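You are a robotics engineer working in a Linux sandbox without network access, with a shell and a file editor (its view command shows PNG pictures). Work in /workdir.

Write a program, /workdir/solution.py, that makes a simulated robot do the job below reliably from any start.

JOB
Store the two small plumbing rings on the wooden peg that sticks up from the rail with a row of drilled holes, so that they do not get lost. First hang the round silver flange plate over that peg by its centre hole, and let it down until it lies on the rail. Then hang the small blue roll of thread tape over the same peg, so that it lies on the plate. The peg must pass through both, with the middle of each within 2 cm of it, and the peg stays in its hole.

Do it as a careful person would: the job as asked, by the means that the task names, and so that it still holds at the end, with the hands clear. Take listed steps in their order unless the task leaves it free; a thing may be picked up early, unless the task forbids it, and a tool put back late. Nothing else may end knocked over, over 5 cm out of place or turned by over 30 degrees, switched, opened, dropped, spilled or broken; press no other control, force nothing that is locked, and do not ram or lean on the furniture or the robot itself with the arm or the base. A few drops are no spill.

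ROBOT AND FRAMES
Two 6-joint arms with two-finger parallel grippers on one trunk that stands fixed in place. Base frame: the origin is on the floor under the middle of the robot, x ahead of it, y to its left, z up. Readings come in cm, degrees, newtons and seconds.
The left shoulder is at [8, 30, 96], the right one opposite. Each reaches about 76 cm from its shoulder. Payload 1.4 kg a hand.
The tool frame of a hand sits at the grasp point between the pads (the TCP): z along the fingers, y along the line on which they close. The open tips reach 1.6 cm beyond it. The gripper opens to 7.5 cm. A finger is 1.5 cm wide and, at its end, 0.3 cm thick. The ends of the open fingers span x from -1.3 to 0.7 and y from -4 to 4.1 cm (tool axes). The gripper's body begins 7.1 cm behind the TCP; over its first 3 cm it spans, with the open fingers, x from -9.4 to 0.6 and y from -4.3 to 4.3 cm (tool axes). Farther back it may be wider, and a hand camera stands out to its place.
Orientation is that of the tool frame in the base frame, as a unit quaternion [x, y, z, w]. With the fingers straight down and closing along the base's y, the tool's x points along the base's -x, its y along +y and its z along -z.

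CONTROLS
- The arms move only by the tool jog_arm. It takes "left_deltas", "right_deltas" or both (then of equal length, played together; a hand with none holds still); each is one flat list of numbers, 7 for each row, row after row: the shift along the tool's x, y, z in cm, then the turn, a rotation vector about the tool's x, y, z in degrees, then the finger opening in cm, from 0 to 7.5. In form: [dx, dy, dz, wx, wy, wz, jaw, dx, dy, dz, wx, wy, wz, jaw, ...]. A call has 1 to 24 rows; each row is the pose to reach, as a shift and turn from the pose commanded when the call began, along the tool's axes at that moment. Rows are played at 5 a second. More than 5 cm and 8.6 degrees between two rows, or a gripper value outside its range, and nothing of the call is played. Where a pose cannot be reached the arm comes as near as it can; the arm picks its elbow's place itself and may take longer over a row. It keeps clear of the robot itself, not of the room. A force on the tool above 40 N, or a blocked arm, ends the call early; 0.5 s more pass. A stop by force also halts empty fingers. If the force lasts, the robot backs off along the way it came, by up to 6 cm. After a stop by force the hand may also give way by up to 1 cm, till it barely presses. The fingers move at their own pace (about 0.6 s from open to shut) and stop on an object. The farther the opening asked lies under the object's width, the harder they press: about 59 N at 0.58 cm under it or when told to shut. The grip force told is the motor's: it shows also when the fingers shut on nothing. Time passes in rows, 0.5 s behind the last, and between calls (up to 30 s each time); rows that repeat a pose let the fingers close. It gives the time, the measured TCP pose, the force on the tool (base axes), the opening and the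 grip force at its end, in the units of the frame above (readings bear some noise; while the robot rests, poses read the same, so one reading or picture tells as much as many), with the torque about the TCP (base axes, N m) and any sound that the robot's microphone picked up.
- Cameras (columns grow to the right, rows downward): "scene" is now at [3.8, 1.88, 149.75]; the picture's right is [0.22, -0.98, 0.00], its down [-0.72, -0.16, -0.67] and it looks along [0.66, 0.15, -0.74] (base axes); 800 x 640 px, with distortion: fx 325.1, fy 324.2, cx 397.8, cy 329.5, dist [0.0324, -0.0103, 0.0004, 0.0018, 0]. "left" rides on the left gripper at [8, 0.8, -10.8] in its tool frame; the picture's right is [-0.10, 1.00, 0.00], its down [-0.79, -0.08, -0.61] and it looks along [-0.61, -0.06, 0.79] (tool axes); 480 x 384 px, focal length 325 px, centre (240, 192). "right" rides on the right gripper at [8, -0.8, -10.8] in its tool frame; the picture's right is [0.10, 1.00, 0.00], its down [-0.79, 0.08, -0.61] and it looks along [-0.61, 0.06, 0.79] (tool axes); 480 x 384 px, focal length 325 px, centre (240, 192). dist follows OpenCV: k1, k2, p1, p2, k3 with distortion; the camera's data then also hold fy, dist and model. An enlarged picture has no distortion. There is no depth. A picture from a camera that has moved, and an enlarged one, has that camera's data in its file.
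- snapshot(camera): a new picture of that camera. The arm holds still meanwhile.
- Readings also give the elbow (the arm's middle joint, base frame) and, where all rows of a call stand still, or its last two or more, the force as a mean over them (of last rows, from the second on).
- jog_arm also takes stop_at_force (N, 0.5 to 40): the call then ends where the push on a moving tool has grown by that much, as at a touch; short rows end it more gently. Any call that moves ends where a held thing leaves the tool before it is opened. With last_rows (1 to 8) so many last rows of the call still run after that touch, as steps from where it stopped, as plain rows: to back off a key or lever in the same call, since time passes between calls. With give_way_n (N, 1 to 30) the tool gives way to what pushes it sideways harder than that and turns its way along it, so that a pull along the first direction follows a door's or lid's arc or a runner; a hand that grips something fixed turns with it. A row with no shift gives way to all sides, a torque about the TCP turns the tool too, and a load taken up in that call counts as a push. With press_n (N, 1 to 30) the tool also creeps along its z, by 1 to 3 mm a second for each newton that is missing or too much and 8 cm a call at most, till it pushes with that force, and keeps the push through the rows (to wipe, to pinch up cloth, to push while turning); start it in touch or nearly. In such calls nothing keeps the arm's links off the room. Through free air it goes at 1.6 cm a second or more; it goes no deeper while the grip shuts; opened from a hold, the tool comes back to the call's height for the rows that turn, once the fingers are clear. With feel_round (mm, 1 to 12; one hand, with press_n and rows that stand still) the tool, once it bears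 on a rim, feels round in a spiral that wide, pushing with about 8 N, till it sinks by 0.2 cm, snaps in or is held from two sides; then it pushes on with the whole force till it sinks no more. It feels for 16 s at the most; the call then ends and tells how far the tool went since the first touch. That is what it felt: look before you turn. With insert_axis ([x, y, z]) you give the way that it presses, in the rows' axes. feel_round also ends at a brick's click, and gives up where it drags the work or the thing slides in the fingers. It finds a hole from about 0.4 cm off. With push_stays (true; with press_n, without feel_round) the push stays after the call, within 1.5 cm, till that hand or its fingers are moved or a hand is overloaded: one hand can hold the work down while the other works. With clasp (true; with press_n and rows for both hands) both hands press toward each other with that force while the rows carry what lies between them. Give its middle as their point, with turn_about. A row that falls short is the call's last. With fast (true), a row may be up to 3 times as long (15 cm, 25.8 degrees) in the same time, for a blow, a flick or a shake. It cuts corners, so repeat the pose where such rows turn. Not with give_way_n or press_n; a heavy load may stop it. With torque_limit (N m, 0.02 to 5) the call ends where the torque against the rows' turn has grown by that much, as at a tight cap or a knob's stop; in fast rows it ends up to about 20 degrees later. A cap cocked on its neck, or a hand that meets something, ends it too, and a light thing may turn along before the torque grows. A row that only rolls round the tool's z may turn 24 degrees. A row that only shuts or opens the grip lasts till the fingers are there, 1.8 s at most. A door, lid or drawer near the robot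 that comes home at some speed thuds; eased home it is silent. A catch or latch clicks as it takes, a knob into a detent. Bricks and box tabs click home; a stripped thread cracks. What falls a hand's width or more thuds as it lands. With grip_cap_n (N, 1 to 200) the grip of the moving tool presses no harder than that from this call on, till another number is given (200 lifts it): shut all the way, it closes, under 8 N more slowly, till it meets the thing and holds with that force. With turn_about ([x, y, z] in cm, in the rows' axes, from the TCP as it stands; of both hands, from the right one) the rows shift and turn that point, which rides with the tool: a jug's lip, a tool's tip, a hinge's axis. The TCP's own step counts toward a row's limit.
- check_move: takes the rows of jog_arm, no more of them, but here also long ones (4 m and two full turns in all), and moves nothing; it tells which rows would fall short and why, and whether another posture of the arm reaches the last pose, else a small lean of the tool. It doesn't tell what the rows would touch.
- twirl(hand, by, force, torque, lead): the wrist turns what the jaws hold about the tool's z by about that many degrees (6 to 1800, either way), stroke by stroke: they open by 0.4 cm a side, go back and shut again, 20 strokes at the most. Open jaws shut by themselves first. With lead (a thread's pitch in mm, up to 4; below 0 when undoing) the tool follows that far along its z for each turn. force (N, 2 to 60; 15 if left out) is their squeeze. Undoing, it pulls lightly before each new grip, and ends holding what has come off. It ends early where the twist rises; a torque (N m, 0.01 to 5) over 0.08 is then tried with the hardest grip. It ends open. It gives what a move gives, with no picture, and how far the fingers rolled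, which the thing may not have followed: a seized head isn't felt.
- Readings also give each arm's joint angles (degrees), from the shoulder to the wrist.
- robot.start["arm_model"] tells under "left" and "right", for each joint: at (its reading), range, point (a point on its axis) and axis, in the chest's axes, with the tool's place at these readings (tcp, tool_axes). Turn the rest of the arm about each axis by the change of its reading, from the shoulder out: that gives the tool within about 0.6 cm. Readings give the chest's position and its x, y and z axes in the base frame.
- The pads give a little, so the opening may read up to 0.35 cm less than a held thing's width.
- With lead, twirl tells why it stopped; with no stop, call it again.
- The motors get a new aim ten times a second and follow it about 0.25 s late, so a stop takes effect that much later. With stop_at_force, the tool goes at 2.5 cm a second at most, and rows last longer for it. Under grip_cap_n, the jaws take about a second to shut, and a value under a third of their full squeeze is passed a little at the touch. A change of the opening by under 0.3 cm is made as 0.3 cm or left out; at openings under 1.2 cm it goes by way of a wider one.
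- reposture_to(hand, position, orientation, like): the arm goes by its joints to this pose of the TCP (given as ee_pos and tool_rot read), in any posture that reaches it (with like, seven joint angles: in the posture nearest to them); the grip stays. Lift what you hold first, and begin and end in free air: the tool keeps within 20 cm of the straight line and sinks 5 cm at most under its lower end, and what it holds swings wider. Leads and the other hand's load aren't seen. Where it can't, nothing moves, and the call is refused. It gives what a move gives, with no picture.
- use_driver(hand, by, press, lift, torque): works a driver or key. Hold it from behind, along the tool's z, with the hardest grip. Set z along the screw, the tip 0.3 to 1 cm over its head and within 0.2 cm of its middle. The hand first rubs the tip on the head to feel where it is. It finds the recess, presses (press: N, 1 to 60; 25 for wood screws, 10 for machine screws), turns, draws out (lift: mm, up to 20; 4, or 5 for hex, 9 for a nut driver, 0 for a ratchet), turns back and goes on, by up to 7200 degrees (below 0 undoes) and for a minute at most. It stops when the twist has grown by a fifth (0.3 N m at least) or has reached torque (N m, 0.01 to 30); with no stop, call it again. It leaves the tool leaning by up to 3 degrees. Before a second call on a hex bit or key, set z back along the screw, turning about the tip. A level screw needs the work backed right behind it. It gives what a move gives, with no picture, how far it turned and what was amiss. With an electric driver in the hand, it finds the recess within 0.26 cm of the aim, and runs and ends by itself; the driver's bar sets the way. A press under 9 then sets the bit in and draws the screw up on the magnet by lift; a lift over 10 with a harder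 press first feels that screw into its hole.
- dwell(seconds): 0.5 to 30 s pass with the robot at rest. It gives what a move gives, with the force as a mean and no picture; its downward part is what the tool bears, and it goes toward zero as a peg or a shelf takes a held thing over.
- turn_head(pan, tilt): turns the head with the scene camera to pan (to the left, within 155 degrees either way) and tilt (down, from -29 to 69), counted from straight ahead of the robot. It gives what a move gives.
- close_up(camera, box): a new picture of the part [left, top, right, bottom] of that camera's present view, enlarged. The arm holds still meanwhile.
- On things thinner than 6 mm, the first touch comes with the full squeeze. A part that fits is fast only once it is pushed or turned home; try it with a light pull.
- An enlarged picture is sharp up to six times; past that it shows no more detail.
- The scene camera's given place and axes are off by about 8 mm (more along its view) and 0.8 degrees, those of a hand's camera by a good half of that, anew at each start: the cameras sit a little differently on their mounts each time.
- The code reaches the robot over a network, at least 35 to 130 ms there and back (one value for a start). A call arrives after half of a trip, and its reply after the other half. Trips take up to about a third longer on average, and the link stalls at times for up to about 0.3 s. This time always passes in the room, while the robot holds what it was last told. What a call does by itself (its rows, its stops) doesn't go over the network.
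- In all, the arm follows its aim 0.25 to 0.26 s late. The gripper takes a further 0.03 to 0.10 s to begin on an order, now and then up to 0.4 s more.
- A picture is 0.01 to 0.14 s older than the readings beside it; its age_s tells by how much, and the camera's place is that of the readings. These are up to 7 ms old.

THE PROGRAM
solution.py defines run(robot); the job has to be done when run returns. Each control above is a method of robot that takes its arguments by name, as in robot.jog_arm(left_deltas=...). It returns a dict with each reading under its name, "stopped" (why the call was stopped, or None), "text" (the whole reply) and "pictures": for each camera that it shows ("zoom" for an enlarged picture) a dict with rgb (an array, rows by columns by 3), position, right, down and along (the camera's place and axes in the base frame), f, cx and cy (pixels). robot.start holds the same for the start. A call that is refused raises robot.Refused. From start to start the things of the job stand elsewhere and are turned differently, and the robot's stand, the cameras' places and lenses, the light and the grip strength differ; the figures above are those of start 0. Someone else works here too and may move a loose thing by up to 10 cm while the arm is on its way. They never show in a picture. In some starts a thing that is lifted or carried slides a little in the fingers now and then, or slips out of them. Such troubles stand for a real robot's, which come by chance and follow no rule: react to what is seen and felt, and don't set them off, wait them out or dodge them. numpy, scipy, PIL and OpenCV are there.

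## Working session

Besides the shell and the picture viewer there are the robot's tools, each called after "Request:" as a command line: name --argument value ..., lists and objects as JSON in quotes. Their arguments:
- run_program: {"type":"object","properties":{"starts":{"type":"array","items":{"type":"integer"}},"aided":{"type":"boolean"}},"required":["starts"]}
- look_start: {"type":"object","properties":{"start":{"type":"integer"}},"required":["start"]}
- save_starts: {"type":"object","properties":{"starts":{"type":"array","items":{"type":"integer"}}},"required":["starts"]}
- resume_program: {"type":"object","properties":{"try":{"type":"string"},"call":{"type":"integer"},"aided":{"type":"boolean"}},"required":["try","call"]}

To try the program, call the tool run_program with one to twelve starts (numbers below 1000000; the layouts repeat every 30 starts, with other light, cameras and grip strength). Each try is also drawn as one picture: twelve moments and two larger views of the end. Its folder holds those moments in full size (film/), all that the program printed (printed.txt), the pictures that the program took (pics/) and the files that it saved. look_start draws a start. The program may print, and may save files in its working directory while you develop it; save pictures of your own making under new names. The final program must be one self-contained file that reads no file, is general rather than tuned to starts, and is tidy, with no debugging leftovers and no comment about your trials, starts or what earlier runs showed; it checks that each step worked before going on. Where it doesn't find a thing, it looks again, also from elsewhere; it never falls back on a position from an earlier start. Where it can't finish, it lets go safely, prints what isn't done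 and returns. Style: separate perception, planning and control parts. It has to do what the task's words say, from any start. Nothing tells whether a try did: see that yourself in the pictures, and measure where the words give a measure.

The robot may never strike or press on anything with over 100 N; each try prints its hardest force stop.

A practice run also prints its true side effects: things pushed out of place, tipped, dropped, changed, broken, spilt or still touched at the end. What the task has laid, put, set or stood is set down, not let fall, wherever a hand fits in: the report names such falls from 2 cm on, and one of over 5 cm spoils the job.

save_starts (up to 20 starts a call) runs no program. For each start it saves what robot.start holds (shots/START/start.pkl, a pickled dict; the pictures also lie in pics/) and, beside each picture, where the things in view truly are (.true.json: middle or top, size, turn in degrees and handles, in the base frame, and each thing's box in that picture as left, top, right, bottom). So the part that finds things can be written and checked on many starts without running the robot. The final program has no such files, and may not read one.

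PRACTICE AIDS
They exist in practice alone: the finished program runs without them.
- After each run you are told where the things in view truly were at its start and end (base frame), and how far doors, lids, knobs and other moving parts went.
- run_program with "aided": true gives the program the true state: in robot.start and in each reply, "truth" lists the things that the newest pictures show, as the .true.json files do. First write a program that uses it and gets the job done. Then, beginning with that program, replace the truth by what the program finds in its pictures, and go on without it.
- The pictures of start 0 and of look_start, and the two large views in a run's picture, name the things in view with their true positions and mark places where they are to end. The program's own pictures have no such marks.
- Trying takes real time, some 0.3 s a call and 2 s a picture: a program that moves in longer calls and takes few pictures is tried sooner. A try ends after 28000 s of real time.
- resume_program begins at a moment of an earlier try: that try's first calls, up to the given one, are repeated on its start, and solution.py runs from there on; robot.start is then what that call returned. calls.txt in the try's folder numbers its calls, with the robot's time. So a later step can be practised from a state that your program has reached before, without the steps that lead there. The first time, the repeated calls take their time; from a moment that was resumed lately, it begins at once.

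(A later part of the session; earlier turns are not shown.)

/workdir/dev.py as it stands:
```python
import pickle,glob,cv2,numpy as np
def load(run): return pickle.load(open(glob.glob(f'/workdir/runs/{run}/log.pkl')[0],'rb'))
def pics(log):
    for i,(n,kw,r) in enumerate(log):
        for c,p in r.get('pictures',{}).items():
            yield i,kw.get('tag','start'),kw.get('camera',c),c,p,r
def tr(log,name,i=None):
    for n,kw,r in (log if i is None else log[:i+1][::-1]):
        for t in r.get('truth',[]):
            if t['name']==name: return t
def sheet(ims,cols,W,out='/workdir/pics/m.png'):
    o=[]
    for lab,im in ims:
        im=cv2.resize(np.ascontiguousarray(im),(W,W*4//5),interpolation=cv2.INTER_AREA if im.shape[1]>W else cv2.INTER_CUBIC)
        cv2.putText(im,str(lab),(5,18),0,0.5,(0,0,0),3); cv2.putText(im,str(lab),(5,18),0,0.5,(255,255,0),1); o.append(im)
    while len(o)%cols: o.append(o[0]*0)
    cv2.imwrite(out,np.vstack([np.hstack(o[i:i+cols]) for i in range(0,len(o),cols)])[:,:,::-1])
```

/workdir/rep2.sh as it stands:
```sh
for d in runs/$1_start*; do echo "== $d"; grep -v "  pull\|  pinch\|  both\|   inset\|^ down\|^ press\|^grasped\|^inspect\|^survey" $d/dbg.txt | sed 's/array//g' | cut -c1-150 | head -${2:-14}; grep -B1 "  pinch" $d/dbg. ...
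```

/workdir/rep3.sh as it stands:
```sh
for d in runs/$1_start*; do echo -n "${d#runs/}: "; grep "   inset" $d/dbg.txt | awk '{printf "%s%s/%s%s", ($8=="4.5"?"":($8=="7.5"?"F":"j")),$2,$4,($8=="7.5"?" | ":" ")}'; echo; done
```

Request:
run_program --starts '[1,5,3,13,18]' --aided true

```text
start 1: the program ran to its end; ended at 270 s after 182 calls; force stops 0; side effects: none; picture: runs/055_start1/film.png
truly, at the start (base frame, cm): pipe flange middle [60.0, 5.0, 90.5], turned 0.0 degrees; fitter's bench top top [98.0, 5.0, 90.0], turned 90.0 degrees; thread tape middle [57.2, 12.4, 90.7], turned -89.0 degrees; sanding disc middle [60.5, 32.0, 90.1], turned 0.0 degrees; shelf pin middle [60.0, -20.0, 90.8], turned 178.0 degrees; cabinet knob middle [62.3, -32.0, 91.7], turned 65.0 degrees; cabinet knob middle [61.7, -36.8, 91.7], turned 70.0 degrees; hardware tray middle [66.0, -25.0, 91.5], turned 90.0 degrees; cabinet knob middle [66.8, -32.4, 91.7], turned 93.0 degrees; cup hinge middle [67.4, -25.4, 91.1], turned -171.0 degrees; shelf pin middle [64.3, -12.4, 90.8], turned -163.0 degrees; wood glue bottle middle [63.0, 47.0, 98.4], turned 60.0 degrees; cup hinge middle [67.5, -17.3, 91.1], turned -177.0 degrees; cabinet knob middle [70.8, -32.3, 91.7], turned 95.0 degrees; joining peg middle [70.0, 23.5, 93.7], turned 0.0 degrees; dowelled rail middle [70.0, 21.0, 91.7], turned 90.0 degrees
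truly, at the end (base frame, cm): pipe flange middle [70.8, 23.4, 93.8], turned 28.0 degrees; fitter's bench top top [98.0, 5.0, 90.0], turned 90.0 degrees; thread tape middle [70.2, 23.5, 95.0], turned -75.0 degrees; sanding disc middle [60.5, 32.0, 90.1], turned 0.0 degrees; shelf pin middle [60.0, -20.0, 90.8], turned 178.0 degrees; cabinet knob middle [62.3, -32.0, 91.7], turned 65.0 degrees; cabinet knob middle [61.7, -36.8, 91.7], turned 70.0 degrees; hardware tray middle [66.0, -25.0, 91.5], turned 90.0 degrees; cabinet knob middle [66.8, -32.4, 91.7], turned 93.0 degrees; cup hinge middle [67.4, -25.4, 91.1], turned -171.0 degrees; joining peg middle [70.5, 23.4, 93.7], turned 17.0 degrees; shelf pin middle [64.3, -12.4, 90.8], turned -163.0 degrees; dowelled rail middle [70.3, 21.0, 91.7], turned 89.0 degrees; cup hinge middle [67.5, -17.3, 91.1], turned -177.0 degrees; cabinet knob middle [70.8, -32.3, 91.7], turned 95.0 degrees; cabinet knob middle [71.2, -36.8, 91.7], turned 110.0 degrees
truly, parts that move: hinge stile screw slides from 0 (shut) to 14 (open) mm: 0 at the start, 0 to 0 on the way, 0 at the end

start 5: the program ran to its end; ended at 284 s after 188 calls; force stops 0; side effects: none; picture: runs/055_start5/film.png
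truly, at the start (base frame, cm): pipe flange middle [55.0, 0.0, 90.5], turned 0.0 degrees; fitter's bench top top [93.0, 0.0, 90.0], turned 90.0 degrees; thread tape middle [56.6, 14.8, 90.7], turned -112.0 degrees; shelf pin middle [55.0, -25.0, 90.8], turned 178.0 degrees; sanding disc middle [55.5, 27.0, 90.1], turned 0.0 degrees; cabinet knob middle [57.3, -37.0, 91.7], turned 65.0 degrees; hardware tray middle [61.0, -30.0, 91.5], turned 90.0 degrees; shelf pin middle [59.3, -17.4, 90.8], turned -163.0 degrees; wood glue bottle middle [58.0, 42.0, 98.4], turned 60.0 degrees; cup hinge middle [62.4, -30.4, 91.1], turned -171.0 degrees; cup hinge middle [62.5, -22.3, 91.1], turned -177.0 degrees; shelf pin middle [63.3, -17.5, 90.8], turned -171.0 degrees; joining peg middle [65.0, 18.5, 93.7], turned 0.0 degrees; dowelled rail middle [65.0, 16.0, 91.7], turned 90.0 degrees; shelf pin middle [66.7, -17.4, 90.8], turned -165.0 degrees; drawer pull middle [68.0, -58.0, 90.5], turned 80.0 degrees
truly, at the end (base frame, cm): pipe flange middle [65.0, 18.0, 93.8], turned -9.0 degrees; fitter's bench top top [93.0, 0.0, 90.0], turned 90.0 degrees; thread tape middle [64.9, 18.0, 95.1], turned -107.0 degrees; shelf pin middle [55.0, -25.0, 90.8], turned 178.0 degrees; sanding disc middle [55.5, 27.0, 90.1], turned 0.0 degrees; cabinet knob middle [57.3, -37.0, 91.7], turned 65.0 degrees; hardware tray middle [61.0, -30.0, 91.5], turned 90.0 degrees; shelf pin middle [59.3, -17.4, 90.8], turned -163.0 degrees; cup hinge middle [62.4, -30.4, 91.1], turned -171.0 degrees; cup hinge middle [62.5, -22.3, 91.1], turned -177.0 degrees; joining peg middle [65.0, 18.3, 93.7], turned 1.0 degrees; shelf pin middle [63.3, -17.5, 90.8], turned -171.0 degrees; dowelled rail middle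 [65.0, 16.0, 91.7], turned 90.0 degrees; shelf pin middle [66.7, -17.4, 90.8], turned -165.0 degrees; sanding disc middle [58.0, 56.0, 90.1], turned 0.0 degrees; filled rail middle [82.0, 30.0, 90.9], turned 86.0 degrees
truly, parts that move: digital level button slides from 0 (shut) to 4 (open) mm: -0 at the start, -0 to -0 on the way, -0 at the end; hinge stile screw slides from 0 (shut) to 14 (open) mm: 0 at the start, 0 to 0 on the way, 0 at the end; drill chuck turns from 0 (shut) to 360 (open) degrees: 0 at the start, 0 to 0 on the way, 0 at the end

start 3: the program ran to its end; ended at 328 s after 209 calls; force stops 0; side effects: none; picture: runs/055_start3/film.png
truly, at the start (base frame, cm): pipe flange middle [60.0, 0.0, 90.5], turned 0.0 degrees; fitter's bench top top [98.0, 0.0, 90.0], turned 90.0 degrees; thread tape middle [60.9, 9.9, 90.7], turned 141.0 degrees; shelf pin middle [60.0, -25.0, 90.8], turned 178.0 degrees; sanding disc middle [60.5, 27.0, 90.1], turned 0.0 degrees; hardware tray middle [66.0, -30.0, 91.5], turned 90.0 degrees; wood glue bottle middle [63.0, 42.0, 98.4], turned 60.0 degrees; shelf pin middle [64.3, -17.4, 90.8], turned -163.0 degrees; cup hinge middle [67.4, -30.4, 91.1], turned -171.0 degrees; cup hinge middle [67.5, -22.3, 91.1], turned -177.0 degrees; shelf pin middle [68.3, -17.5, 90.8], turned -171.0 degrees; cabinet knob middle [70.8, -37.3, 91.7], turned 95.0 degrees; joining peg middle [70.0, 18.5, 93.7], turned 0.0 degrees; dowelled rail middle [70.0, 16.0, 91.7], turned 90.0 degrees; shelf pin middle [71.7, -17.4, 90.8], turned -165.0 degrees; drawer pull middle [67.0, -60.0, 90.5], turned 97.0 degrees
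truly, at the end (base frame, cm): pipe flange middle [70.2, 18.3, 93.8], turned 21.0 degrees; fitter's bench top top [98.0, 0.0, 90.0], turned 90.0 degrees; thread tape middle [69.9, 18.4, 95.0], turned 152.0 degrees; sanding disc middle [60.5, 27.0, 90.1], turned 0.0 degrees; shelf pin middle [60.0, -25.0, 90.8], turned 178.0 degrees; wood glue bottle middle [63.0, 42.0, 98.4], turned 60.0 degrees; hardware tray middle [66.0, -30.0, 91.5], turned 90.0 degrees; shelf pin middle [64.3, -17.4, 90.8], turned -163.0 degrees; cup hinge middle [67.4, -30.4, 91.1], turned -171.0 degrees; cup hinge middle [67.5, -22.3, 91.1], turned -177.0 degrees; joining peg middle [70.0, 18.5, 93.7], turned -1.0 degrees; shelf pin middle [68.3, -17.5, 90.8], turned -171.0 degrees; dowelled rail middle [70.0, 16.0, 91.7], turned 90.0 degrees; cabinet knob middle [70.8, -37.3, 91.7], turned 95.0 degrees; shelf pin middle [71.7, -17.4, 90.8], turned -165.0 degrees; sanding disc middle [63.0, 56.0, 90.1], turned 0.0 degrees
truly, parts that move: hinge stile screw slides from 0 (shut) to 14 (open) mm: 0 at the start, 0 to 0 on the way, 0 at the end

start 13: the program ran to its end; ended at 182 s after 125 calls; force stops 0; side effects: flange tipped; picture: runs/055_start13/film.png
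truly, at the start (base frame, cm): pipe flange middle [55.0, 0.0, 90.5], turned 0.0 degrees; fitter's bench top top [93.0, 0.0, 90.0], turned 90.0 degrees; thread tape middle [56.3, 15.5, 90.7], turned -174.0 degrees; sanding disc middle [55.5, 27.0, 90.1], turned 0.0 degrees; cabinet knob middle [56.7, -41.8, 91.7], turned 70.0 degrees; hardware tray middle [61.0, -30.0, 91.5], turned 90.0 degrees; shelf pin middle [59.3, -17.4, 90.8], turned -163.0 degrees; wood glue bottle middle [58.0, 42.0, 98.4], turned 60.0 degrees; cup hinge middle [62.4, -30.4, 91.1], turned -171.0 degrees; cup hinge middle [62.5, -22.3, 91.1], turned -177.0 degrees; shelf pin middle [63.3, -17.5, 90.8], turned -171.0 degrees; joining peg middle [65.0, 18.5, 93.7], turned 0.0 degrees; dowelled rail middle [65.0, 16.0, 91.7], turned 90.0 degrees; shelf pin middle [66.7, -17.4, 90.8], turned -165.0 degrees; sanding disc middle [58.0, 56.0, 90.1], turned 0.0 degrees; digital level button middle [72.5, 54.8, 95.0], slid to -0.0 (shut 0.0, open 0.4)
truly, at the end (base frame, cm): pipe flange middle [65.1, 18.6, 93.8], turned 165.0 degrees; fitter's bench top top [93.0, 0.0, 90.0], turned 90.0 degrees; thread tape middle [65.2, 18.6, 95.0], turned -165.0 degrees; sanding disc middle [55.5, 27.0, 90.1], turned 0.0 degrees; cabinet knob middle [56.7, -41.8, 91.7], turned 70.0 degrees; hardware tray middle [61.0, -30.0, 91.5], turned 90.0 degrees; shelf pin middle [59.3, -17.4, 90.8], turned -163.0 degrees; cup hinge middle [62.4, -30.4, 91.1], turned -171.0 degrees; cup hinge middle [62.5, -22.3, 91.1], turned -177.0 degrees; joining peg middle [65.0, 18.5, 93.7], turned 0.0 degrees; shelf pin middle [63.3, -17.5, 90.8], turned -171.0 degrees; dowelled rail middle [65.0, 16.0, 91.7], turned 90.0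 degrees; shelf pin middle [66.7, -17.4, 90.8], turned -165.0 degrees; sanding disc middle [58.0, 56.0, 90.1], turned 0.0 degrees; filled rail middle [82.0, 30.0, 90.9], turned 86.0 degrees; digital level middle [72.0, 62.0, 92.2], turned 92.0 degrees
truly, parts that move: digital level button slides from 0 (shut) to 4 (open) mm: -0 at the start, -0 to -0 on the way, -0 at the end; hinge stile screw slides from 0 (shut) to 14 (open) mm: 0 at the start, 0 to 0 on the way, 0 at the end; drill chuck turns from 0 (shut) to 360 (open) degrees: 0 at the start, 0 to 0 on the way, 0 at the end

start 18: the program crashed; ended at 167 s after 87 calls; force stops 0; side effects: none; picture: runs/055_start18/film.png
truly, at the start (base frame, cm): pipe flange middle [60.0, -5.0, 90.5], turned 0.0 degrees; fitter's bench top top [98.0, -5.0, 90.0], turned 90.0 degrees; thread tape middle [58.7, 5.6, 90.7], turned 44.0 degrees; shelf pin middle [60.0, -30.0, 90.8], turned 178.0 degrees; sanding disc middle [60.5, 22.0, 90.1], turned 0.0 degrees; wood glue bottle middle [63.0, 37.0, 98.4], turned 60.0 degrees; shelf pin middle [64.3, -22.4, 90.8], turned -163.0 degrees; hardware tray middle [66.0, -35.0, 91.5], turned 90.0 degrees; cup hinge middle [67.5, -27.3, 91.1], turned -177.0 degrees; cup hinge middle [67.4, -35.4, 91.1], turned -171.0 degrees; shelf pin middle [68.3, -22.5, 90.8], turned -171.0 degrees; sanding disc middle [63.0, 51.0, 90.1], turned 0.0 degrees; shelf pin middle [71.7, -22.4, 90.8], turned -165.0 degrees; joining peg middle [70.0, 13.5, 93.7], turned 0.0 degrees; dowelled rail middle [70.0, 11.0, 91.7], turned 90.0 degrees; cabinet knob middle [71.2, -46.8, 91.7], turned 110.0 degrees
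truly, at the end (base frame, cm): pipe flange middle [57.9, 2.5, 91.7], turned -34.0 degrees; fitter's bench top top [98.0, -5.0, 90.0], turned 90.0 degrees; thread tape middle [58.8, 5.7, 90.7], turned 43.0 degrees; dowelled rail middle [70.0, 11.0, 91.7], turned 90.0 degrees; joining peg middle [70.0, 13.5, 93.7], turned 0.0 degrees; sanding disc middle [60.5, 22.0, 90.1], turned 0.0 degrees; shelf pin middle [60.0, -30.0, 90.8], turned 178.0 degrees; shelf pin middle [64.3, -22.4, 90.8], turned -163.0 degrees; cabinet knob middle [62.3, -42.0, 91.7], turned 65.0 degrees; hardware tray middle [66.0, -35.0, 91.5], turned 90.0 degrees; cabinet knob middle [61.7, -46.8, 91.7], turned 70.0 degrees; cup hinge middle [67.5, -27.3, 91.1], turned -177.0 degrees; cup hinge middle [67.4, -35.4, 91.1], turned -171.0 degrees; shelf pin middle [68.3, -22.5, 90.8], turned -171.0 degrees; cabinet knob middle [66.8, -42.4, 91.7], turned 93.0 degrees; cabinet knob middle [66.4, -47.1, 91.7], turned 84.0 degrees
truly, parts that move: hinge stile screw slides from 0 (shut) to 14 (open) mm: 0 at the start, 0 to 0 on the way, 0 at the end
Traceback (most recent call last):
  File "/workdir/exp_drop.py", line 30, in run
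    drive(robot,K,rounds=7)
    ~~~~~^^^^^^^^^^^^^^^^^^
  File "/workdir/devjob.py", line 51, in drive
    try: j.work(); break
         ~~~~~~^^
  File "/workdir/sol.py", line 1571, in work
    self.hang()
    ~~~~~~~~~^^
  File "/workdir/exp_drop.py", line 19, in hang
    H.reply=s.R.jog_arm(left_deltas=[float(x) for x in flatrows]); H.command=H.read_pose; H.jaw=6.5
            ~~~~~~~~~~~^^^^^^^^^^^^^^^^^^^^^^^^^^^^^^^^^^^^^^^^^^
  File "/workdir/lib.py", line 79, in g
    r=f(**kw); s.log.append((n,dict(kw,tag=s.tag),s._strip(r))); return r
Refused: row 1 steps farther than a row can; nothing moved
```

```bash
cd /workdir && sh rep2.sh 055 9 | grep -v "release roll\|^END\|lost on purpose"; sh rep3.sh 055
```

```text
== runs/055_start1
pinched [-1.44 -0.06 -1.65] l t80 tr[43. -0.] op5.88 16.5N el72 [57.8, 6.8, 93.4]2 [57.3, 12.6, 90.7]
DROPPED 0.64 [61.0, 16.5, 90.5] [57.1, 12.2, 90.7]
pinched [-1.47  0.03 -2.27] l t193 tr[43.  0.] op5.88 17.6N el76 [61.5, 20.6, 94.8]1 [57.1, 12.2, 90.7]
SETBACK the flange plate is not between the fingers l t207 tr[49.  1.] op4.48 2.5N el48 [70.9, 23.9, 95.4]33 [57.1, 12.2, 90.7]
1.00/1.0 0.99/0.9 
== runs/055_start13
pinched [-1.45 -0.01 -1.71] l t72 tr[43.  0.] op5.89 18.1N el64 [56.5, 1.2, 93.5]1 [56.3, 15.5, 90.7]
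DROPPED 1.6 [52.5, 20.0, 90.5]177 [56.3, 15.0, 90.7]
 release flan room 0.17 lag [ 0.01  0.11 -1.37] lean 0 [65.1, 18.6, 94.0]180 [56.3, 15.0, 90.7]
1.06/1.0 
== runs/055_start18
SETBACK the flange plate is not where it was l t33 tr[47.  1.] op0.0 9.6N el43 [57.0, -12.5, 90.5] [58.7, 5.6, 90.7]
pinched [-3.08  0.35 -1.74] l t160 tr[33.  4.] op5.6 19.6N el48 [53.9, -2.1, 90.6]3 [58.7, 5.6, 90.7]
0.87/1.0 
== runs/055_start3
pinched [-1.54  0.2  -1.21] l t104 tr[29.  4.] op5.88 15.9N el53 [53.5, 1.4, 90.7]5 [60.9, 9.9, 90.7]
DROPPED 1.88 [63.0, 19.5, 90.6]2 [60.9, 9.9, 90.7]
pinched [-1.34  0.01 -2.11] l t220 tr[43.  0.] op5.91 16.3N el85 [60.3, 16.6, 93.5] [60.9, 9.9, 90.7]
 release flan room 0.12 lag [ 0.11  0.04 -0.54] lean 8 [70.3, 18.3, 96.2]9 [60.9, 9.9, 90.7]
SETBACK the rail is not where it was l t254 tr[45.  0.] op7.5 0.2N el66 [70.2, 18.3, 93.8] [60.9, 9.9, 90.7]
0.91/1.0 0.94/0.9 
== runs/055_start5
SETBACK the flange plate is not where it was l t20 tr[40.  0.] op4.5 0.0N el44 [54.4, -8.7, 90.5] [56.6, 14.8, 90.7]
pinched [-1.51 -0.01 -1.48] l t124 tr[43.  0.] op5.88 16.4N el32 [54.8, -5.2, 93.7]1 [56.6, 14.8, 90.7]
DROPPED 0.36 [55.9, 1.0, 90.5] [56.6, 14.8, 90.7]
pinched [-1.41 -0.03 -2.15] l t211 tr[43.  0.] op5.88 16.3N el52 [56.5, 0.4, 94.8]1 [56.6, 14.8, 90.7]
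 release flan room 0.23 lag [ 0.72 -0.21  1.56] lean 2 [65.1, 18.3, 96.3]2 [56.6, 14.8, 90.7]
1.04/1.0 0.93/0.9 
055_start1: 3.11/3.0 2.43/2.3 1.86/1.9 j1.63/1.7 j1.51/1.6 j1.35/1.4 j1.13/1.2 j0.92/1.0 F1.00/1.0 | 5.05/4.9 2.75/2.6 2.14/2.0 j1.77/1.6 j1.76/1.6 j1.40/1.3 j1.26/1.2 j1.15/1.0 j0.99/0.9 F0.99/0.9 | 
055_start13: 3.19/3.0 2.46/2.4 1.81/1.9 j1.59/1.6 j1.41/1.5 j1.13/1.2 j0.98/1.1 F1.06/1.0 | 
055_start18: 3.95/3.7 3.93/3.7 2.54/2.4 1.92/1.8 j1.71/1.7 j1.63/1.6 j1.26/1.3 j1.14/1.2 j1.03/1.0 F0.87/1.0 | 
055_start3: 4.58/4.4 2.90/2.7 2.26/2.1 1.85/1.8 j1.67/1.6 j1.35/1.3 j1.31/1.2 j1.03/1.0 F0.91/1.0 | 4.20/4.0 2.78/2.6 2.03/1.9 j1.72/1.6 j1.65/1.5 j1.46/1.3 j1.28/1.1 j1.13/1.0 j1.02/0.9 F0.94/0.9 | 
055_start5: 3.92/3.7 2.52/2.6 2.03/2.2 j1.33/1.5 j1.39/1.5 j1.29/1.4 j1.06/1.2 j0.92/1.0 F1.04/1.0 | 3.05/3.0 2.34/2.5 2.11/2.2 j1.95/2.0 j1.70/1.8 j1.60/1.6 j1.31/1.4 j1.19/1.3 j1.07/1.1 j0.89/0.9 F0.93/0.9 | 
```

```bash
cd /workdir && cat u1.py | head -30; cat > c11.py <<'EOF'
from dev import *
from sol import *
import sys
np.set_printoptions(precision=1,suppress=True,linewidth=200)
ims=[]
for run in('055_start3','055_start18'):
    log=load(run); idx=[i for i,(n,k,r) in enumerate(log) if k.get('tag')=='pinch']
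    end=next(i for i in idx if log[i][0]=='jog_arm' and log[i][2]['left_gripper_force']>10)
    for i in range(end-7,end+4):
        n,k,r=log[i]
        if n=='jog_arm':
            R=Rotation.from_quat(r['left_tool_rot']).as_matrix(); d=np.array(k['left_deltas']).reshape(-1,7)
            print(i,len(d),R@d[-1,:3],d[-1,3:],'->',np.array(r['left_ee_pos']),'tilt %.0f'%np.degrees(np.arccos(-R[2,2])),r['left_wrist_force'],r['left_opening'],r['stopped'],np.array(r['left_joint angles']))
        elif i>end-4: ims.append((i,r['pictures']['left']['rgb']))
sheet(ims,4,360)
EOF
python c11.py
```

```text
import pickle,glob,sys,numpy as np
from sol import *
from lib import truth
np.set_printoptions(precision=2,suppress=True,linewidth=200)
def pose(r,h='left'): return Pose(r[h+'_ee_pos'],Rotation.from_quat(r[h+'_tool_rot']).as_matrix())
def seq(log):
    cmd=pose(log[0][2]); T=None; last=dict(log[0][2])
    for n,kw,r in log[1:]:
        if n=='jog_arm' and 'left_deltas' in kw:
            row=np.array(kw['left_deltas'][-7:]); cmd=cmd@Pose(row[:3],turn(row[3:6]))
            if r['stopped']: cmd=pose(r)
        if 'truth' in r:
            t=truth(r,'pipe flange'); T=t and t['centre']
        last={**last,**r}; yield n,kw,last,cmd,T
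if __name__=='__main__':
  for d in sorted(glob.glob('runs/04[48]*/log.pkl')):
    S=list(seq(pickle.load(open(d,'rb'))))
    for i,(n,kw,r,cmd,T) in enumerate(S):
        if n=='jog_arm' and 'left_deltas' in kw and kw['left_deltas'][6]==7.5 and S[i-1][0]=='jog_arm' and abs(S[i-1][2]['left_opening']-3)<.2:
            p0=pose(S[i-2][2]); a=ahead(p0.axes); o=d[5:16]+' hd%4.0f tl%3.0f lag'%(heading_of(a),np.degrees(np.arccos(-p0.axes[2,2])))
            f=lambda v: '(%5.2f %5.2f %5.2f)'%(v@a,v@np.cross(UP,a),v[2])
            o+=f(p0.origin-S[i-2][3].origin)+' tip:'
            for k in (-1,0,1): o+=f(pose(S[i+k][2]).place(TIP)-p0.place(TIP))
            print(o,[S[i+k][4] and S[i+k][4][0] for k in (-2,-1,0,1)])
61 4 [-0.2  0.  -0.6] [-0.1  0.5  0.2  7.5] -> [49.5  0.9 91.1] tilt 45 [0.1, 0.2, 1.2] 7.47 None [ 39.3  32.4   0.   86.5  22.6 115.4  31.6]
63 3 [ 0.  -0.1  0.4] [ 0.2 -0.  -0.1  7.5] -> [49.5  0.8 91.2] tilt 45 [-3.3, 3.5, -1.6] 7.47 None [ 39.4  32.4   0.   86.   23.1 115.4  31.6]
65 7 [ 2.1 -0.  -0. ] [0.  0.  0.  7.5] -> [51.2  0.7 91.3] tilt 44 [-6.1, 3.7, 0.3] 7.44 None [ 38.2  35.8   0.   80.1  25.9 114.4  30.3]
67 3 [0. 0. 0.] [0.  0.  0.  6.5] -> [51.2  0.6 91.3] tilt 44 [-4.1, 1.8, 0.9] 6.54 None [ 38.   35.9   0.   79.9  25.9 113.8  30.2]
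68 3 [0. 0. 0.] [0.  0.  0.  4.5] -> [51.2  0.5 91.4] tilt 44 [-0.6, -0.5, -0.1] 5.91 None [ 38.   35.8   0.   79.9  25.9 113.6  30.2]
69 22 [ 7.3  0.1 -0.4] [0.  0.  0.  4.5] -> [51.8  1.  91.6] tilt 31 [-19.0, 2.5, 7.2] 5.88 None [ 35.4  48.3   0.   52.8  52.2 107.   28.1]
71 24 [ 6.9 17.4  5.1] [10.  -7.1  9.2  4.5] -> [62.2 19.7 97.3] tilt 53 [-7.9, 1.2, -2.0] 5.85 None [ 9.1 31.5  0.  79.5 16.4 85.3 -0.8]
76 9 [-0.1  0.  -2.5] [-0.   0.7  0.4  7.5] -> [49.8 -3.2 91.5] tilt 45 [-0.7, -0.1, 2.2] 7.48 None [ 42.9  39.4   0.   73.7  30.  117.6  34.3]
78 3 [ 0.1  0.  -0.3] [-0.3 -0.  -0.3  7.5] -> [49.8 -3.1 91.2] tilt 45 [-0.4, 0.0, 1.4] 7.48 None [ 42.8  39.8   0.   73.7  30.1 117.5  34.3]
80 7 [ 2.2 -0.  -0. ] [0.  0.  0.  7.5] -> [51.3 -3.2 90.8] tilt 44 [-7.5, 3.9, 0.7] 7.48 None [ 41.7  43.6   0.   67.5  33.2 116.7  33.4]
82 3 [0. 0. 0.] [0.  0.  0.  6.5] -> [51.3 -3.  90.7] tilt 43 [-8.0, 5.5, 1.1] 6.5 None [ 41.6  43.8   0.   67.2  33.7 116.9  33.4]
83 3 [0. 0. 0.] [0.  0.  0.  4.5] -> [51.3 -3.  90.7] tilt 43 [-2.9, -0.5, 2.1] 5.68 None [ 41.6  43.9   0.   66.9  34.  116.9  33.3]
84 18 [5.1 0.2 0.5] [ 0.4 -0.8 -0.4  4.5] -> [51.6 -2.5 90.8] tilt 35 [-11.1, -1.4, 6.5] 5.6 None [ 39.7  52.6   0.   47.8  51.8 112.1  31.3]
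86 17 [ 2.3 14.8  6.9] [ 7.9 -3.8 10.3  4.5] -> [53.   4.  95.8] tilt 40 [-1.0, 0.8, 0.0] 4.58 stopped in row 11 (left hand): the held thing left the tool; the commanded pose is now the measured one [ 32.9  36.9   0.   66.2  41.1 108.1  20.5]
```

View /workdir/pics/m.png

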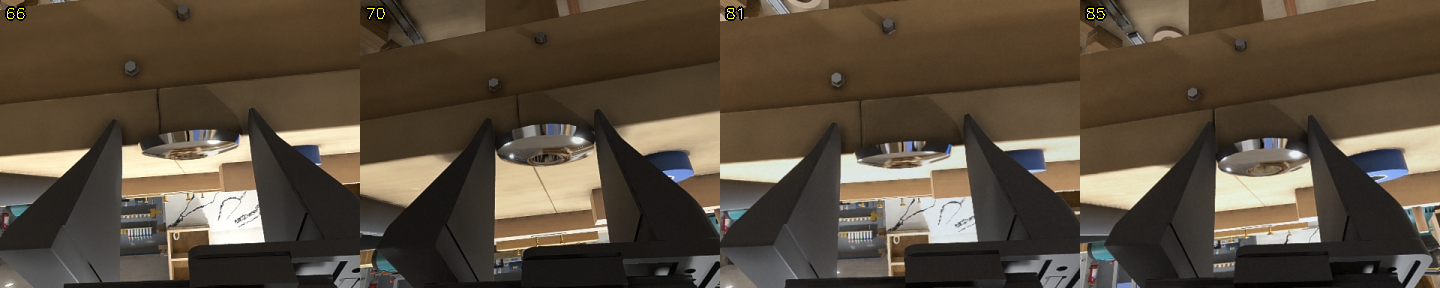

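```bash
cd /workdir && wc -l src/*.py && cat src/p5*.py | head -400
```

```text
   14 src/p0_head.py
   69 src/p1_geometry.py
  124 src/p2_shapes.py
  207 src/p3_fit.py
  211 src/p4_find.py
  299 src/p5_plan.py
  164 src/p6_arm.py
  489 src/p7_job.py
 1577 total
# --------------------------------------------------------------------------
# Planning
# --------------------------------------------------------------------------

TIP = np.array([0.5, 0.0, 1.6])
WIDE_OPEN = 7.5

# The plate's rim tapers upward, so fingers cannot hold it while it lies on a flat top. It is raked to the
# bench's edge until it juts out, where the fingers reach below the rim and pinch it. Where the left hand
# cannot rake it from its place, it is first towed by its hole.
INSET = 1.06         # of the plate's middle from the edge, with which it still lies firm
MAX_INSET = 1.2      # farther in, the fingers would squeeze the plate away
SAFE_INSET = 3.2     # farther out, towing would tip the plate
SLIDE_TILT = 36      # of the tool, which lets the hand's camera see the plate well
RAKE_OPENING = 4.5
RAKE_BEYOND = 3.3    # how far beyond the plate's middle the fingertips come down
RAKE_SHUT = 1.3      # the opening at which closing fingers cease to wedge the plate out
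PINCH_TILT = 43      # of the tool, which sets the front edges of the fingers upright
FINGER_FRONT = 0.65  # how far these edges then stand ahead of the fingertips
PINCH_DEPTH = 1.5    # of the fingertips below the plate, so that these edges and not the corners meet it
FIRM_DEPTH = 2.1     # the same for a plate that has slipped before
GRASP_HEIGHT = 0.45  # of the fingertips over the underside of a ring that is taken where it lies


def heading_of(vector):
    return np.degrees(np.arctan2(vector[1], vector[0]))


def flat(vector):
    return vector * [1, 1, 0]


def ahead(axes):
    """The level direction in which a tilted tool points."""
    return unit(flat(axes[:, 2]))


def upright(pose):
    return Pose(pose.origin, turn_onto(pose.axes[:, 2], UP) @ pose.axes)


def tool_axes(heading, tilt, normal=UP):
    """Fingers tilted from straight down toward a heading, closing within the plane of that normal."""
    along = turn(heading * UP) @ turn([0, -tilt, 0]) @ -UP
    across = unit(np.cross(normal, along))
    return np.column_stack([np.cross(across, along), across, along])


def tips_at(point, axes):
    """The tool's pose that puts the middle between the fingertips at a point."""
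    return Pose(point - axes @ TIP, axes)


def holding_at(point, axes, held):
    """The tool's pose that puts the middle of a held ring's underside at a point."""
    return Pose(point - axes @ held.origin, axes)


def pointing_at(hand, point, tilt):
    """The pose with the fingertips at a point, and the hand in line with its shoulder."""
    return tips_at(point, tool_axes(heading_of(point - hand.kinematics.shoulder), tilt))


def least_tilt(hand, point):
    """The least tilt of the tool with which the fingertips reach a point with ease."""
    return next((tilt for tilt in range(30, 62, 2) if hand.reaches(pointing_at(hand, point, tilt), 38)), 62)


def hand_points(opening):
    """Points on the outside of the fingers, the gripper's body and the camera, in the tool's frame."""
    levels = [-7.1, -4.3, -2.9, -1.2, 0.2, 1.6]
    points = []
    for z in np.linspace(-7.1, 1.6, 14):
        far = np.interp(z, levels, [-9.4, -5.5, -4.5, -3.0, -1.8, -0.5])
        thickness = np.interp(z, levels, [2.5, 2.05, 1.45, 0.75, 0.45, 0.25])
        points += [(x, side * (opening / 2 + y), z)
                   for x in np.linspace(0.55, far, 4) for y in (0, thickness) for side in (-1, 1)]
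    camera = np.array(np.meshgrid(*[(-1.5, 0, 1.5)] * 3)).reshape(3, -1).T - [0, 0, 1]
    return np.vstack([points, camera @ turn([0, -37.5, 0]).T + [8, 0, -10.8]])


class Layout:
    """Where the things are, as the hands see them."""

    def __init__(self, rail, rail_pose, edge):
        self.rail, self.rail_pose, self.edge = rail, rail_pose, edge
        self.rings = {}
        self.clutter = KDTree(np.empty((0, 3)))

    @property
    def peg(self):
        return self.rail_pose.place(self.rail.peg_foot)

    @property
    def bench_height(self):
        return self.peg[2] - Rail.HEIGHT

    @property
    def inward(self):
        return self.edge.axes[:, 0]

    def inset(self, point):
        """How far in from the bench's front edge a point lies."""
        return self.edge.local(point)[0]

    def note(self, ring, found):
        """Enter the shape and the pose of a ring that was found from afar, where a small lean cannot be told."""
        if found:
            ring.shape, pose = found
            self.rings[ring] = pose if pose.lean > 10 else Pose(pose.origin)

    def note_clutter(self, points):
        self.clutter = KDTree(flat(self.rail_pose.local(points)))

    def hulls(self):
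        rings = [ring.hull(pose) for ring, pose in self.rings.items()]
        return [self.rail_pose.place(self.rail.corner_points()), *rings]

    def props(self):
        """The places at which a fallen ring may have come to lean on something."""
        sides = self.rail_pose.place([[0, side * 8, -Rail.HEIGHT] for side in (-1, 1)])
        return [pose.origin for pose in self.rings.values()] + [*sides, self.peg]

    def shift(self, shift):
        """Move all of it, as when a hand sees one of its things a little off."""
        self.rail_pose, self.edge = self.rail_pose.shifted(shift), self.edge.shifted(shift)
        self.rings = {ring: pose.shifted(shift) for ring, pose in self.rings.items()}

    def seat(self, ring):
        return Pose(self.peg + ring.seat * UP)

    def lies_on_bench(self, ring):
        return self.rings[ring].lean < 10 and self.rings[ring].origin[2] < self.bench_height + 1.0

    def is_seated(self, ring, pose):
        offset = pose.origin - self.seat(ring).origin
        return np.hypot(*offset[:2]) < 1.0 and abs(offset[2]) < (0.4 if ring is ROLL else 1.0) and pose.lean < 10

    def clearance(self, points, ignored):
        """The distances from points to the nearest of the rail, the peg, the clutter and the rings but one."""
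        def to_cylinder(shape, pose):
            local = pose.local(points)
            return np.maximum(np.linalg.norm(flat(local), axis=-1) - shape.radius, local[..., 2] - shape.height)
        local = self.rail_pose.local(points)
        gaps = [np.maximum(self.rail.low - local, local - self.rail.high).max(axis=-1),
                to_cylinder(PEG, Pose(self.peg)),
                np.maximum(self.clutter.query(flat(local))[0], points[..., 2] - self.bench_height - 0.3)]
        gaps += [to_cylinder(ring.shape, pose) for ring, pose in self.rings.items() if ring is not ignored]
        return np.min(gaps, axis=0)

    def pinch_pose(self, point, gap, height):
        """The tool's pose before a point, with the fingers' front edges a gap short of the bench's edge."""
        back = self.inset(point) + FINGER_FRONT + gap
        return tips_at(point - back * self.inward + height * UP, tool_axes(heading_of(self.inward), PINCH_TILT))


def plan_approach(hand, layout, ring):
    """The tool's axes for going into the plate's hole or round a ring, clear of the rest; or None."""
    lying = layout.rings[ring]
    point = lying.place(GRASP_HEIGHT * UP)
    radial = heading_of(point - hand.kinematics.shoulder)
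    if ring.shape is FLANGE:
        points, wanted = hand_points(0), SLIDE_TILT
    else:
        points, wanted = hand_points(ring.opening), least_tilt(hand, layout.peg + (PEG.height + 1.5) * UP)
    options = []
    for offset in range(-45, 46, 5):
        for tilt in range(32, 51, 2):
            pose = tips_at(point, tool_axes(radial + offset, tilt, lying.axes[:, 2]))
            gap = layout.clearance(pose.place(points), ring).min()
            if gap > -0.2:
                cost = abs(offset) / 10 + abs(tilt - wanted) / 3 + 8 * abs(pose.axes[2, 1])
                cost += 4 * max(1.3 - gap, 0) + 10 * max(0.3 - gap, 0)
                options.append((cost, pose))
    for _, pose in sorted(options, key=lambda option: option[0]):
        if hand.reaches(pose, 40) and hand.reaches(pose.shifted(2 * UP), 33):
            return pose.axes
    return None


def crowding(layout, starts, ends):
    """How far, on average, other things come into the room that the plate needs on straight ways."""
    points = np.linspace(*np.broadcast_arrays(starts, ends), 20)
    points[..., 2] = layout.bench_height
    return np.maximum(FLANGE.radius + 1.0 - layout.clearance(points, PLATE), 0).mean(axis=0)


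def rake_touch(opening):
    """How far beyond the plate's middle the fingertips are, when fingers that far apart touch its rim."""
    return np.sqrt(FLANGE.corners[2, 0] ** 2 - (opening / 2) ** 2) + 0.45


def plan_rake(hand, layout, middle, margin=0):
    """The tool's axes with which a hand rakes the plate from there to where it can pinch it; or None.

    `margin` is how many degrees of the elbow's bend are to be kept in reserve.
    """
    square, points = heading_of(layout.inward), hand_points(RAKE_OPENING)
    radial = heading_of(middle - hand.kinematics.shoulder)
    for tilt in range(SLIDE_TILT, 45, 4):
        for offset in (0, 10, 20, 30):
            axes = tool_axes(square + np.sign(radial - square) * offset, tilt)
            pose = tips_at(middle + RAKE_BEYOND * ahead(axes), axes)
            slot = middle - (layout.inset(middle) - INSET) / (ahead(axes) @ layout.inward) * ahead(axes)
            if (crowding(layout, middle, slot) < 0.3 - margin / 25
                    and layout.clearance(pose.place(points), PLATE).min() > 0.6 + margin / 10
                    and hand.reaches(pose.shifted(UP), 38 + margin)
                    and hand.reaches(layout.pinch_pose(slot, -4.5, 3), 30 + margin)):
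                return axes
    return None


def plan_tow(hand, raker, layout):
    """The points through which a hand tows the plate to where `raker` can go on with it; or None."""
    def cost(starts, ends):
        return np.linalg.norm(ends - starts, axis=-1) * (1 + 6 * crowding(layout, starts, ends))

    start, inward, along = layout.rings[PLATE].origin, layout.inward, layout.edge.axes[:, 1]
    inset = layout.inset(start)
    detours = np.array([start + depth * inward + side * along for side in np.arange(-9, 9.1, 1.5)
                        for depth in np.arange(-9, 4.6, 1.5) if depth == side == 0 or inset + depth > SAFE_INSET])
    first_legs = cost(start, detours) + 1.0 * np.any(detours != start, axis=1)
    options = []
    for side in range(-20, 21):
        goal = start + side * along + (SAFE_INSET - inset) * inward
        costs = first_legs + cost(detours, goal)
        options.append((costs.min(), [point for point in (detours[costs.argmin()], goal) if np.any(point != start)]))
    for _, way in sorted(options, key=lambda option: option[0]):
        if (all(hand.reaches(pointing_at(hand, point, 46)) for point in way)
                and plan_rake(raker, layout, way[-1] + 0.7 * inward, margin=5) is not None):
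            return way
    return None


def plan_retreat(hand, layout, held, lift):
    """How far the pinched plate, once lifted, can go straight in from the edge."""
    points = np.vstack([hand_points(PLATE.width), PLATE.hull(held)])
    for way in range(4, 8):
        farther = hand.pose.shifted(lift * UP + (way + 1) * layout.inward)
        if layout.clearance(farther.place(points), PLATE).min() < 1 or not hand.reaches(farther, 27):
            return way
    return 8


def plan_holding(hand, held, point):
    """The tool's axes that bring a held ring to a point as level as the arm's reach allows; or None."""
    level = turn_onto((hand.pose @ held).axes[:, 2], UP) @ hand.pose.axes
    level = turn((heading_of(point - hand.kinematics.shoulder) - heading_of(level[:, 2])) * UP) @ level
    tilt = np.degrees(np.arccos(-level[2, 2]))
    for pitch in np.arange(min(54 - tilt, 0), 19, 2):
        axes = turn(pitch * np.cross(ahead(level), UP)) @ level
        if pitch > -16 and abs(level[2, 1]) < 0.2 and hand.reaches(holding_at(point, axes, held), 38):
            return axes
    return None


def plan_spot(hands, layout, ring, lane=()):
    """A free spot near a ring's last place at which these hands can work on it, off the plate's lane; or None."""
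    def is_good(spot):
        poses = [pointing_at(hand, spot + GRASP_HEIGHT * UP, 46) for hand in hands]
        points = np.vstack([ring.hull(Pose(spot))] + [pose.place(hand_points(WIDE_OPEN)) for pose in poses])
        return (layout.inset(spot) > SAFE_INSET + 1 and layout.clearance(points, ring).min() > 1.3
                and all(np.linalg.norm(flat(point - spot)) > PLATE.width + 1.5 for point in lane)
                and all(hand.reaches(pose.shifted(2 * UP), 40) for hand, pose in zip(hands, poses)))

    below = np.r_[layout.rings[ring].origin[:2], layout.bench_height]
    shifts = sorted(([x, y, 0] for x in range(-16, 17) for y in range(-20, 21)), key=np.linalg.norm)
    return next((below + shift for shift in shifts if is_good(below + shift)), None)


def plan_making_way(hand, raker, layout):
    """A spot for the roll, if the plate rests on it or would push it on its way to the edge; otherwise None."""
    def lane_in(layout):
        way = [layout.rings[PLATE].origin, *(plan_tow(hand, raker, layout) or [])]
        way.append(way[-1] - layout.inset(way[-1]) * layout.inward)
        return np.vstack([np.linspace(start, end, 12) for start, end in zip(way, way[1:])])

    plate, roll = layout.rings[PLATE], layout.rings[ROLL]
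    rests = not layout.lies_on_bench(PLATE) and np.linalg.norm(plate.origin - roll.origin) < PLATE.width
    if rests or np.linalg.norm(flat(lane_in(layout) - roll.origin), axis=1).min() < PLATE.width - 1.2:
        cleared = copy.copy(layout)
        cleared.rings = {PLATE: plate}
        return plan_spot([raker], layout, ROLL, lane_in(cleared))
    return None


def plan_carry(hand, layout, goal, ring=None, held=None):
    """Poses from where the hand is to a goal: up first, but no higher than the things on the way need."""
    start, points = hand.pose, hand_points(hand.reading("opening"))
    if ring:
        points = np.vstack([points, ring.hull(held)])
    for lift in np.arange(1.5, 12, 0.5):
        raised = start.shifted(lift * UP)
        over = goal.shifted(max(raised.origin[2] - goal.origin[2], 0) * UP)
        way = [raised.moved(raised.step_to(over) * share) for share in np.linspace(0, 1, 25)]
        gaps = [layout.clearance(pose.place(points), ring).min() for pose in way]
        if min(gaps) > min(2.0, gaps[-1] - 0.1) and raised.place(TIP)[2] > layout.bench_height + 2.5:
            break
    return raised, over, goal
```

```bash
cd /workdir && cat src/p6*.py
```

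```text
# --------------------------------------------------------------------------
# Control: the arm
# --------------------------------------------------------------------------

class Kinematics:
    """The arm's six moving joints, from the model that the robot tells."""

    ELBOW = 2

    def __init__(self, start, hand):
        model, chest = start["arm_model"][hand], Pose(start["chest position"], np.transpose(start["chest axes"]))
        limits = np.array(model["range"], float)
        self.moving = limits[:, 1] > limits[:, 0]
        self.limits = limits[self.moving] + [3, -3]
        self.rest = np.array(model["at"], float)[self.moving]
        self.points = chest.place(np.array(model["point"])[self.moving])
        self.axes = unit(np.array(model["axis"])[self.moving]) @ chest.axes.T
        self.tool = chest @ Pose(model["tcp"], Rotation.from_matrix(np.transpose(model["tool_axes"])).as_matrix())
        self.shoulder = self.points[0]

    def forward(self, angles):
        """The tool's pose, and its step for one degree of each joint."""
        link, lines = Pose(np.zeros(3)), []
        for point, axis, angle in zip(self.points, self.axes, angles - self.rest):
            lines.append((link.place(point), link.axes @ axis))
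            rotation = turn(axis * angle)
            link = link @ Pose(point - rotation @ point, rotation)
        tool = link @ self.tool
        columns = [np.r_[np.radians(np.cross(axis, tool.origin - point)), axis] for point, axis in lines]
        return tool, np.column_stack(columns)

    def solve(self, pose):
        """Joint angles for a pose, or None if it is out of reach."""
        angles = self.rest.copy()
        for _ in range(40):
            tool, jacobian = self.forward(angles)
            step = tool.step_to(pose)
            if np.abs(step).max() < 0.01:
                return angles
            change = np.linalg.solve(jacobian.T @ jacobian + 1e-5 * np.eye(6), jacobian.T @ step)
            angles = np.clip(angles + change / max(1, np.abs(change).max() / 15), *self.limits.T)
            angles[self.ELBOW] = max(angles[self.ELBOW], 18)
        return None

    def reaches(self, pose, bend):
        """Whether the arm gets there with its elbow still bent by that many degrees."""
        angles = self.solve(pose)
        return angles is not None and angles[self.ELBOW] >= bend

    def within_reach(self, pose):
        """The pose, drawn in toward the shoulder or else tilted away from it as far as is needed."""
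        inward = unit(flat(self.shoulder - pose.origin))
        for distance in np.arange(0, 12, 0.25):
            for tilt in (0, 4 * distance):
                eased = pose.moved(np.r_[distance * inward, tilt * np.cross(UP, inward)])
                if self.reaches(eased, 26):
                    return eased
        return pose


class Hand:
    """An arm with its gripper and camera.

    Its poses are the readings, turned by `skew`: the sag of the arm, as told by
    things of known orientation that the camera has seen.
    """

    def __init__(self, robot, name):
        self.robot, self.name = robot, name
        self.kinematics = Kinematics(robot.start, name)
        self.reply = robot.start
        self.skew = np.eye(3)
        self.home = self.command = self.read_pose
        self.jaw = WIDE_OPEN
        self.calibrated = False
        self.mount = self.home.inverse() @ camera_pose(robot.start["pictures"][name])

    def reading(self, what):
        return self.reply[f"{self.name}_{what}"]

    @property
    def read_pose(self):
        return Pose(self.reading("ee_pos"), Rotation.from_quat(self.reading("tool_rot")).as_matrix())

    @property
    def pose(self):
        read = self.read_pose
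        return Pose(read.origin, self.skew @ read.axes)

    @property
    def lag(self):
        """How far the tool lies from its command; shifting the command by this takes the strain off the arm."""
        return self.read_pose.origin - self.command.origin

    def as_read(self, pose):
        return Pose(pose.origin, self.skew.T @ pose.axes)

    def reaches(self, pose, bend=36):
        return self.kinematics.reaches(self.as_read(pose), bend)

    # ---- seeing

    def _picture(self):
        return self.robot.snapshot(camera=self.name)["pictures"][self.name]

    def look(self):
        """A new picture, with the fingers masked out."""
        fingers = [self.pose.place(outline) for outline in Fingers(self.reading("opening")).outlines]
        return View(self._picture(), self.pose @ self.mount).without(*fingers, margin=1)

    def calibrate(self):
        """Find where the camera truly sits, from the outline of the fingers."""
        fit = find_fingers(View(self._picture(), self.mount), self.reading("opening"))
        if fit:
            self.mount, self.calibrated = fit.inverse() @ self.mount, True

    def align(self, view, seen, true_axes):
        """Correct the skew, and the view, by a thing whose axes are known; give its pose after the correction."""
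        sag = turn_vector(true_axes @ seen.axes.T @ self.skew)
        if np.linalg.norm(sag) > 10:
            return seen
        self.skew = turn(sag)
        relative, view.camera = view.camera.inverse() @ seen, self.pose @ self.mount
        return view.camera @ relative

    # ---- moving

    def _play(self, commands, **options):
        while commands:
            rows = []
            for command in commands[:24]:
                relative = self.command.inverse() @ command
                rows += [*relative.origin, *turn_vector(relative.axes), self.jaw]
            self.reply = self.robot.jog_arm(**{f"{self.name}_deltas": [float(n) for n in rows]}, **options)
            self.command, commands = commands[:24][-1], commands[24:]
            if self.reply["stopped"] or "out of reach" in self.reply["text"]:
                self.command = self.read_pose
                return False
        return True

    def _follow(self, commands, pace):
        rows = [self.kinematics.within_reach(row) for row in subdivide(self.command, commands, pace, 5)]
        rows = subdivide(self.command, rows, 4.5, 8)
        return self._play(rows + 2 * rows[-1:])

    def travel(self, *poses, pace=2.0):
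        """Go through poses in free air, to within the centimetre or so by which the joints lag."""
        return self._follow([self.as_read(pose) for pose in poses], pace)

    def nudge(self, pose, pace=0.4):
        """Make a short move, keeping the lag that the joints have now."""
        return self._follow([self.command.moved(self.read_pose.step_to(self.as_read(pose)))], pace)

    def push(self, *shifts):
        """Take the command through these shifts from where it is, whatever the fingers touch."""
        return self._follow([self.command.shifted(shift) for shift in shifts], 0.5)

    def rise(self, height):
        """Go straight up, beyond what it takes to stop pressing down."""
        return self.push((height + max(self.lag[2], 0)) * UP)

    def grip(self, opening, force=200):
        self.jaw = opening
        return self._play([self.command] * 3, grip_cap_n=force)
```

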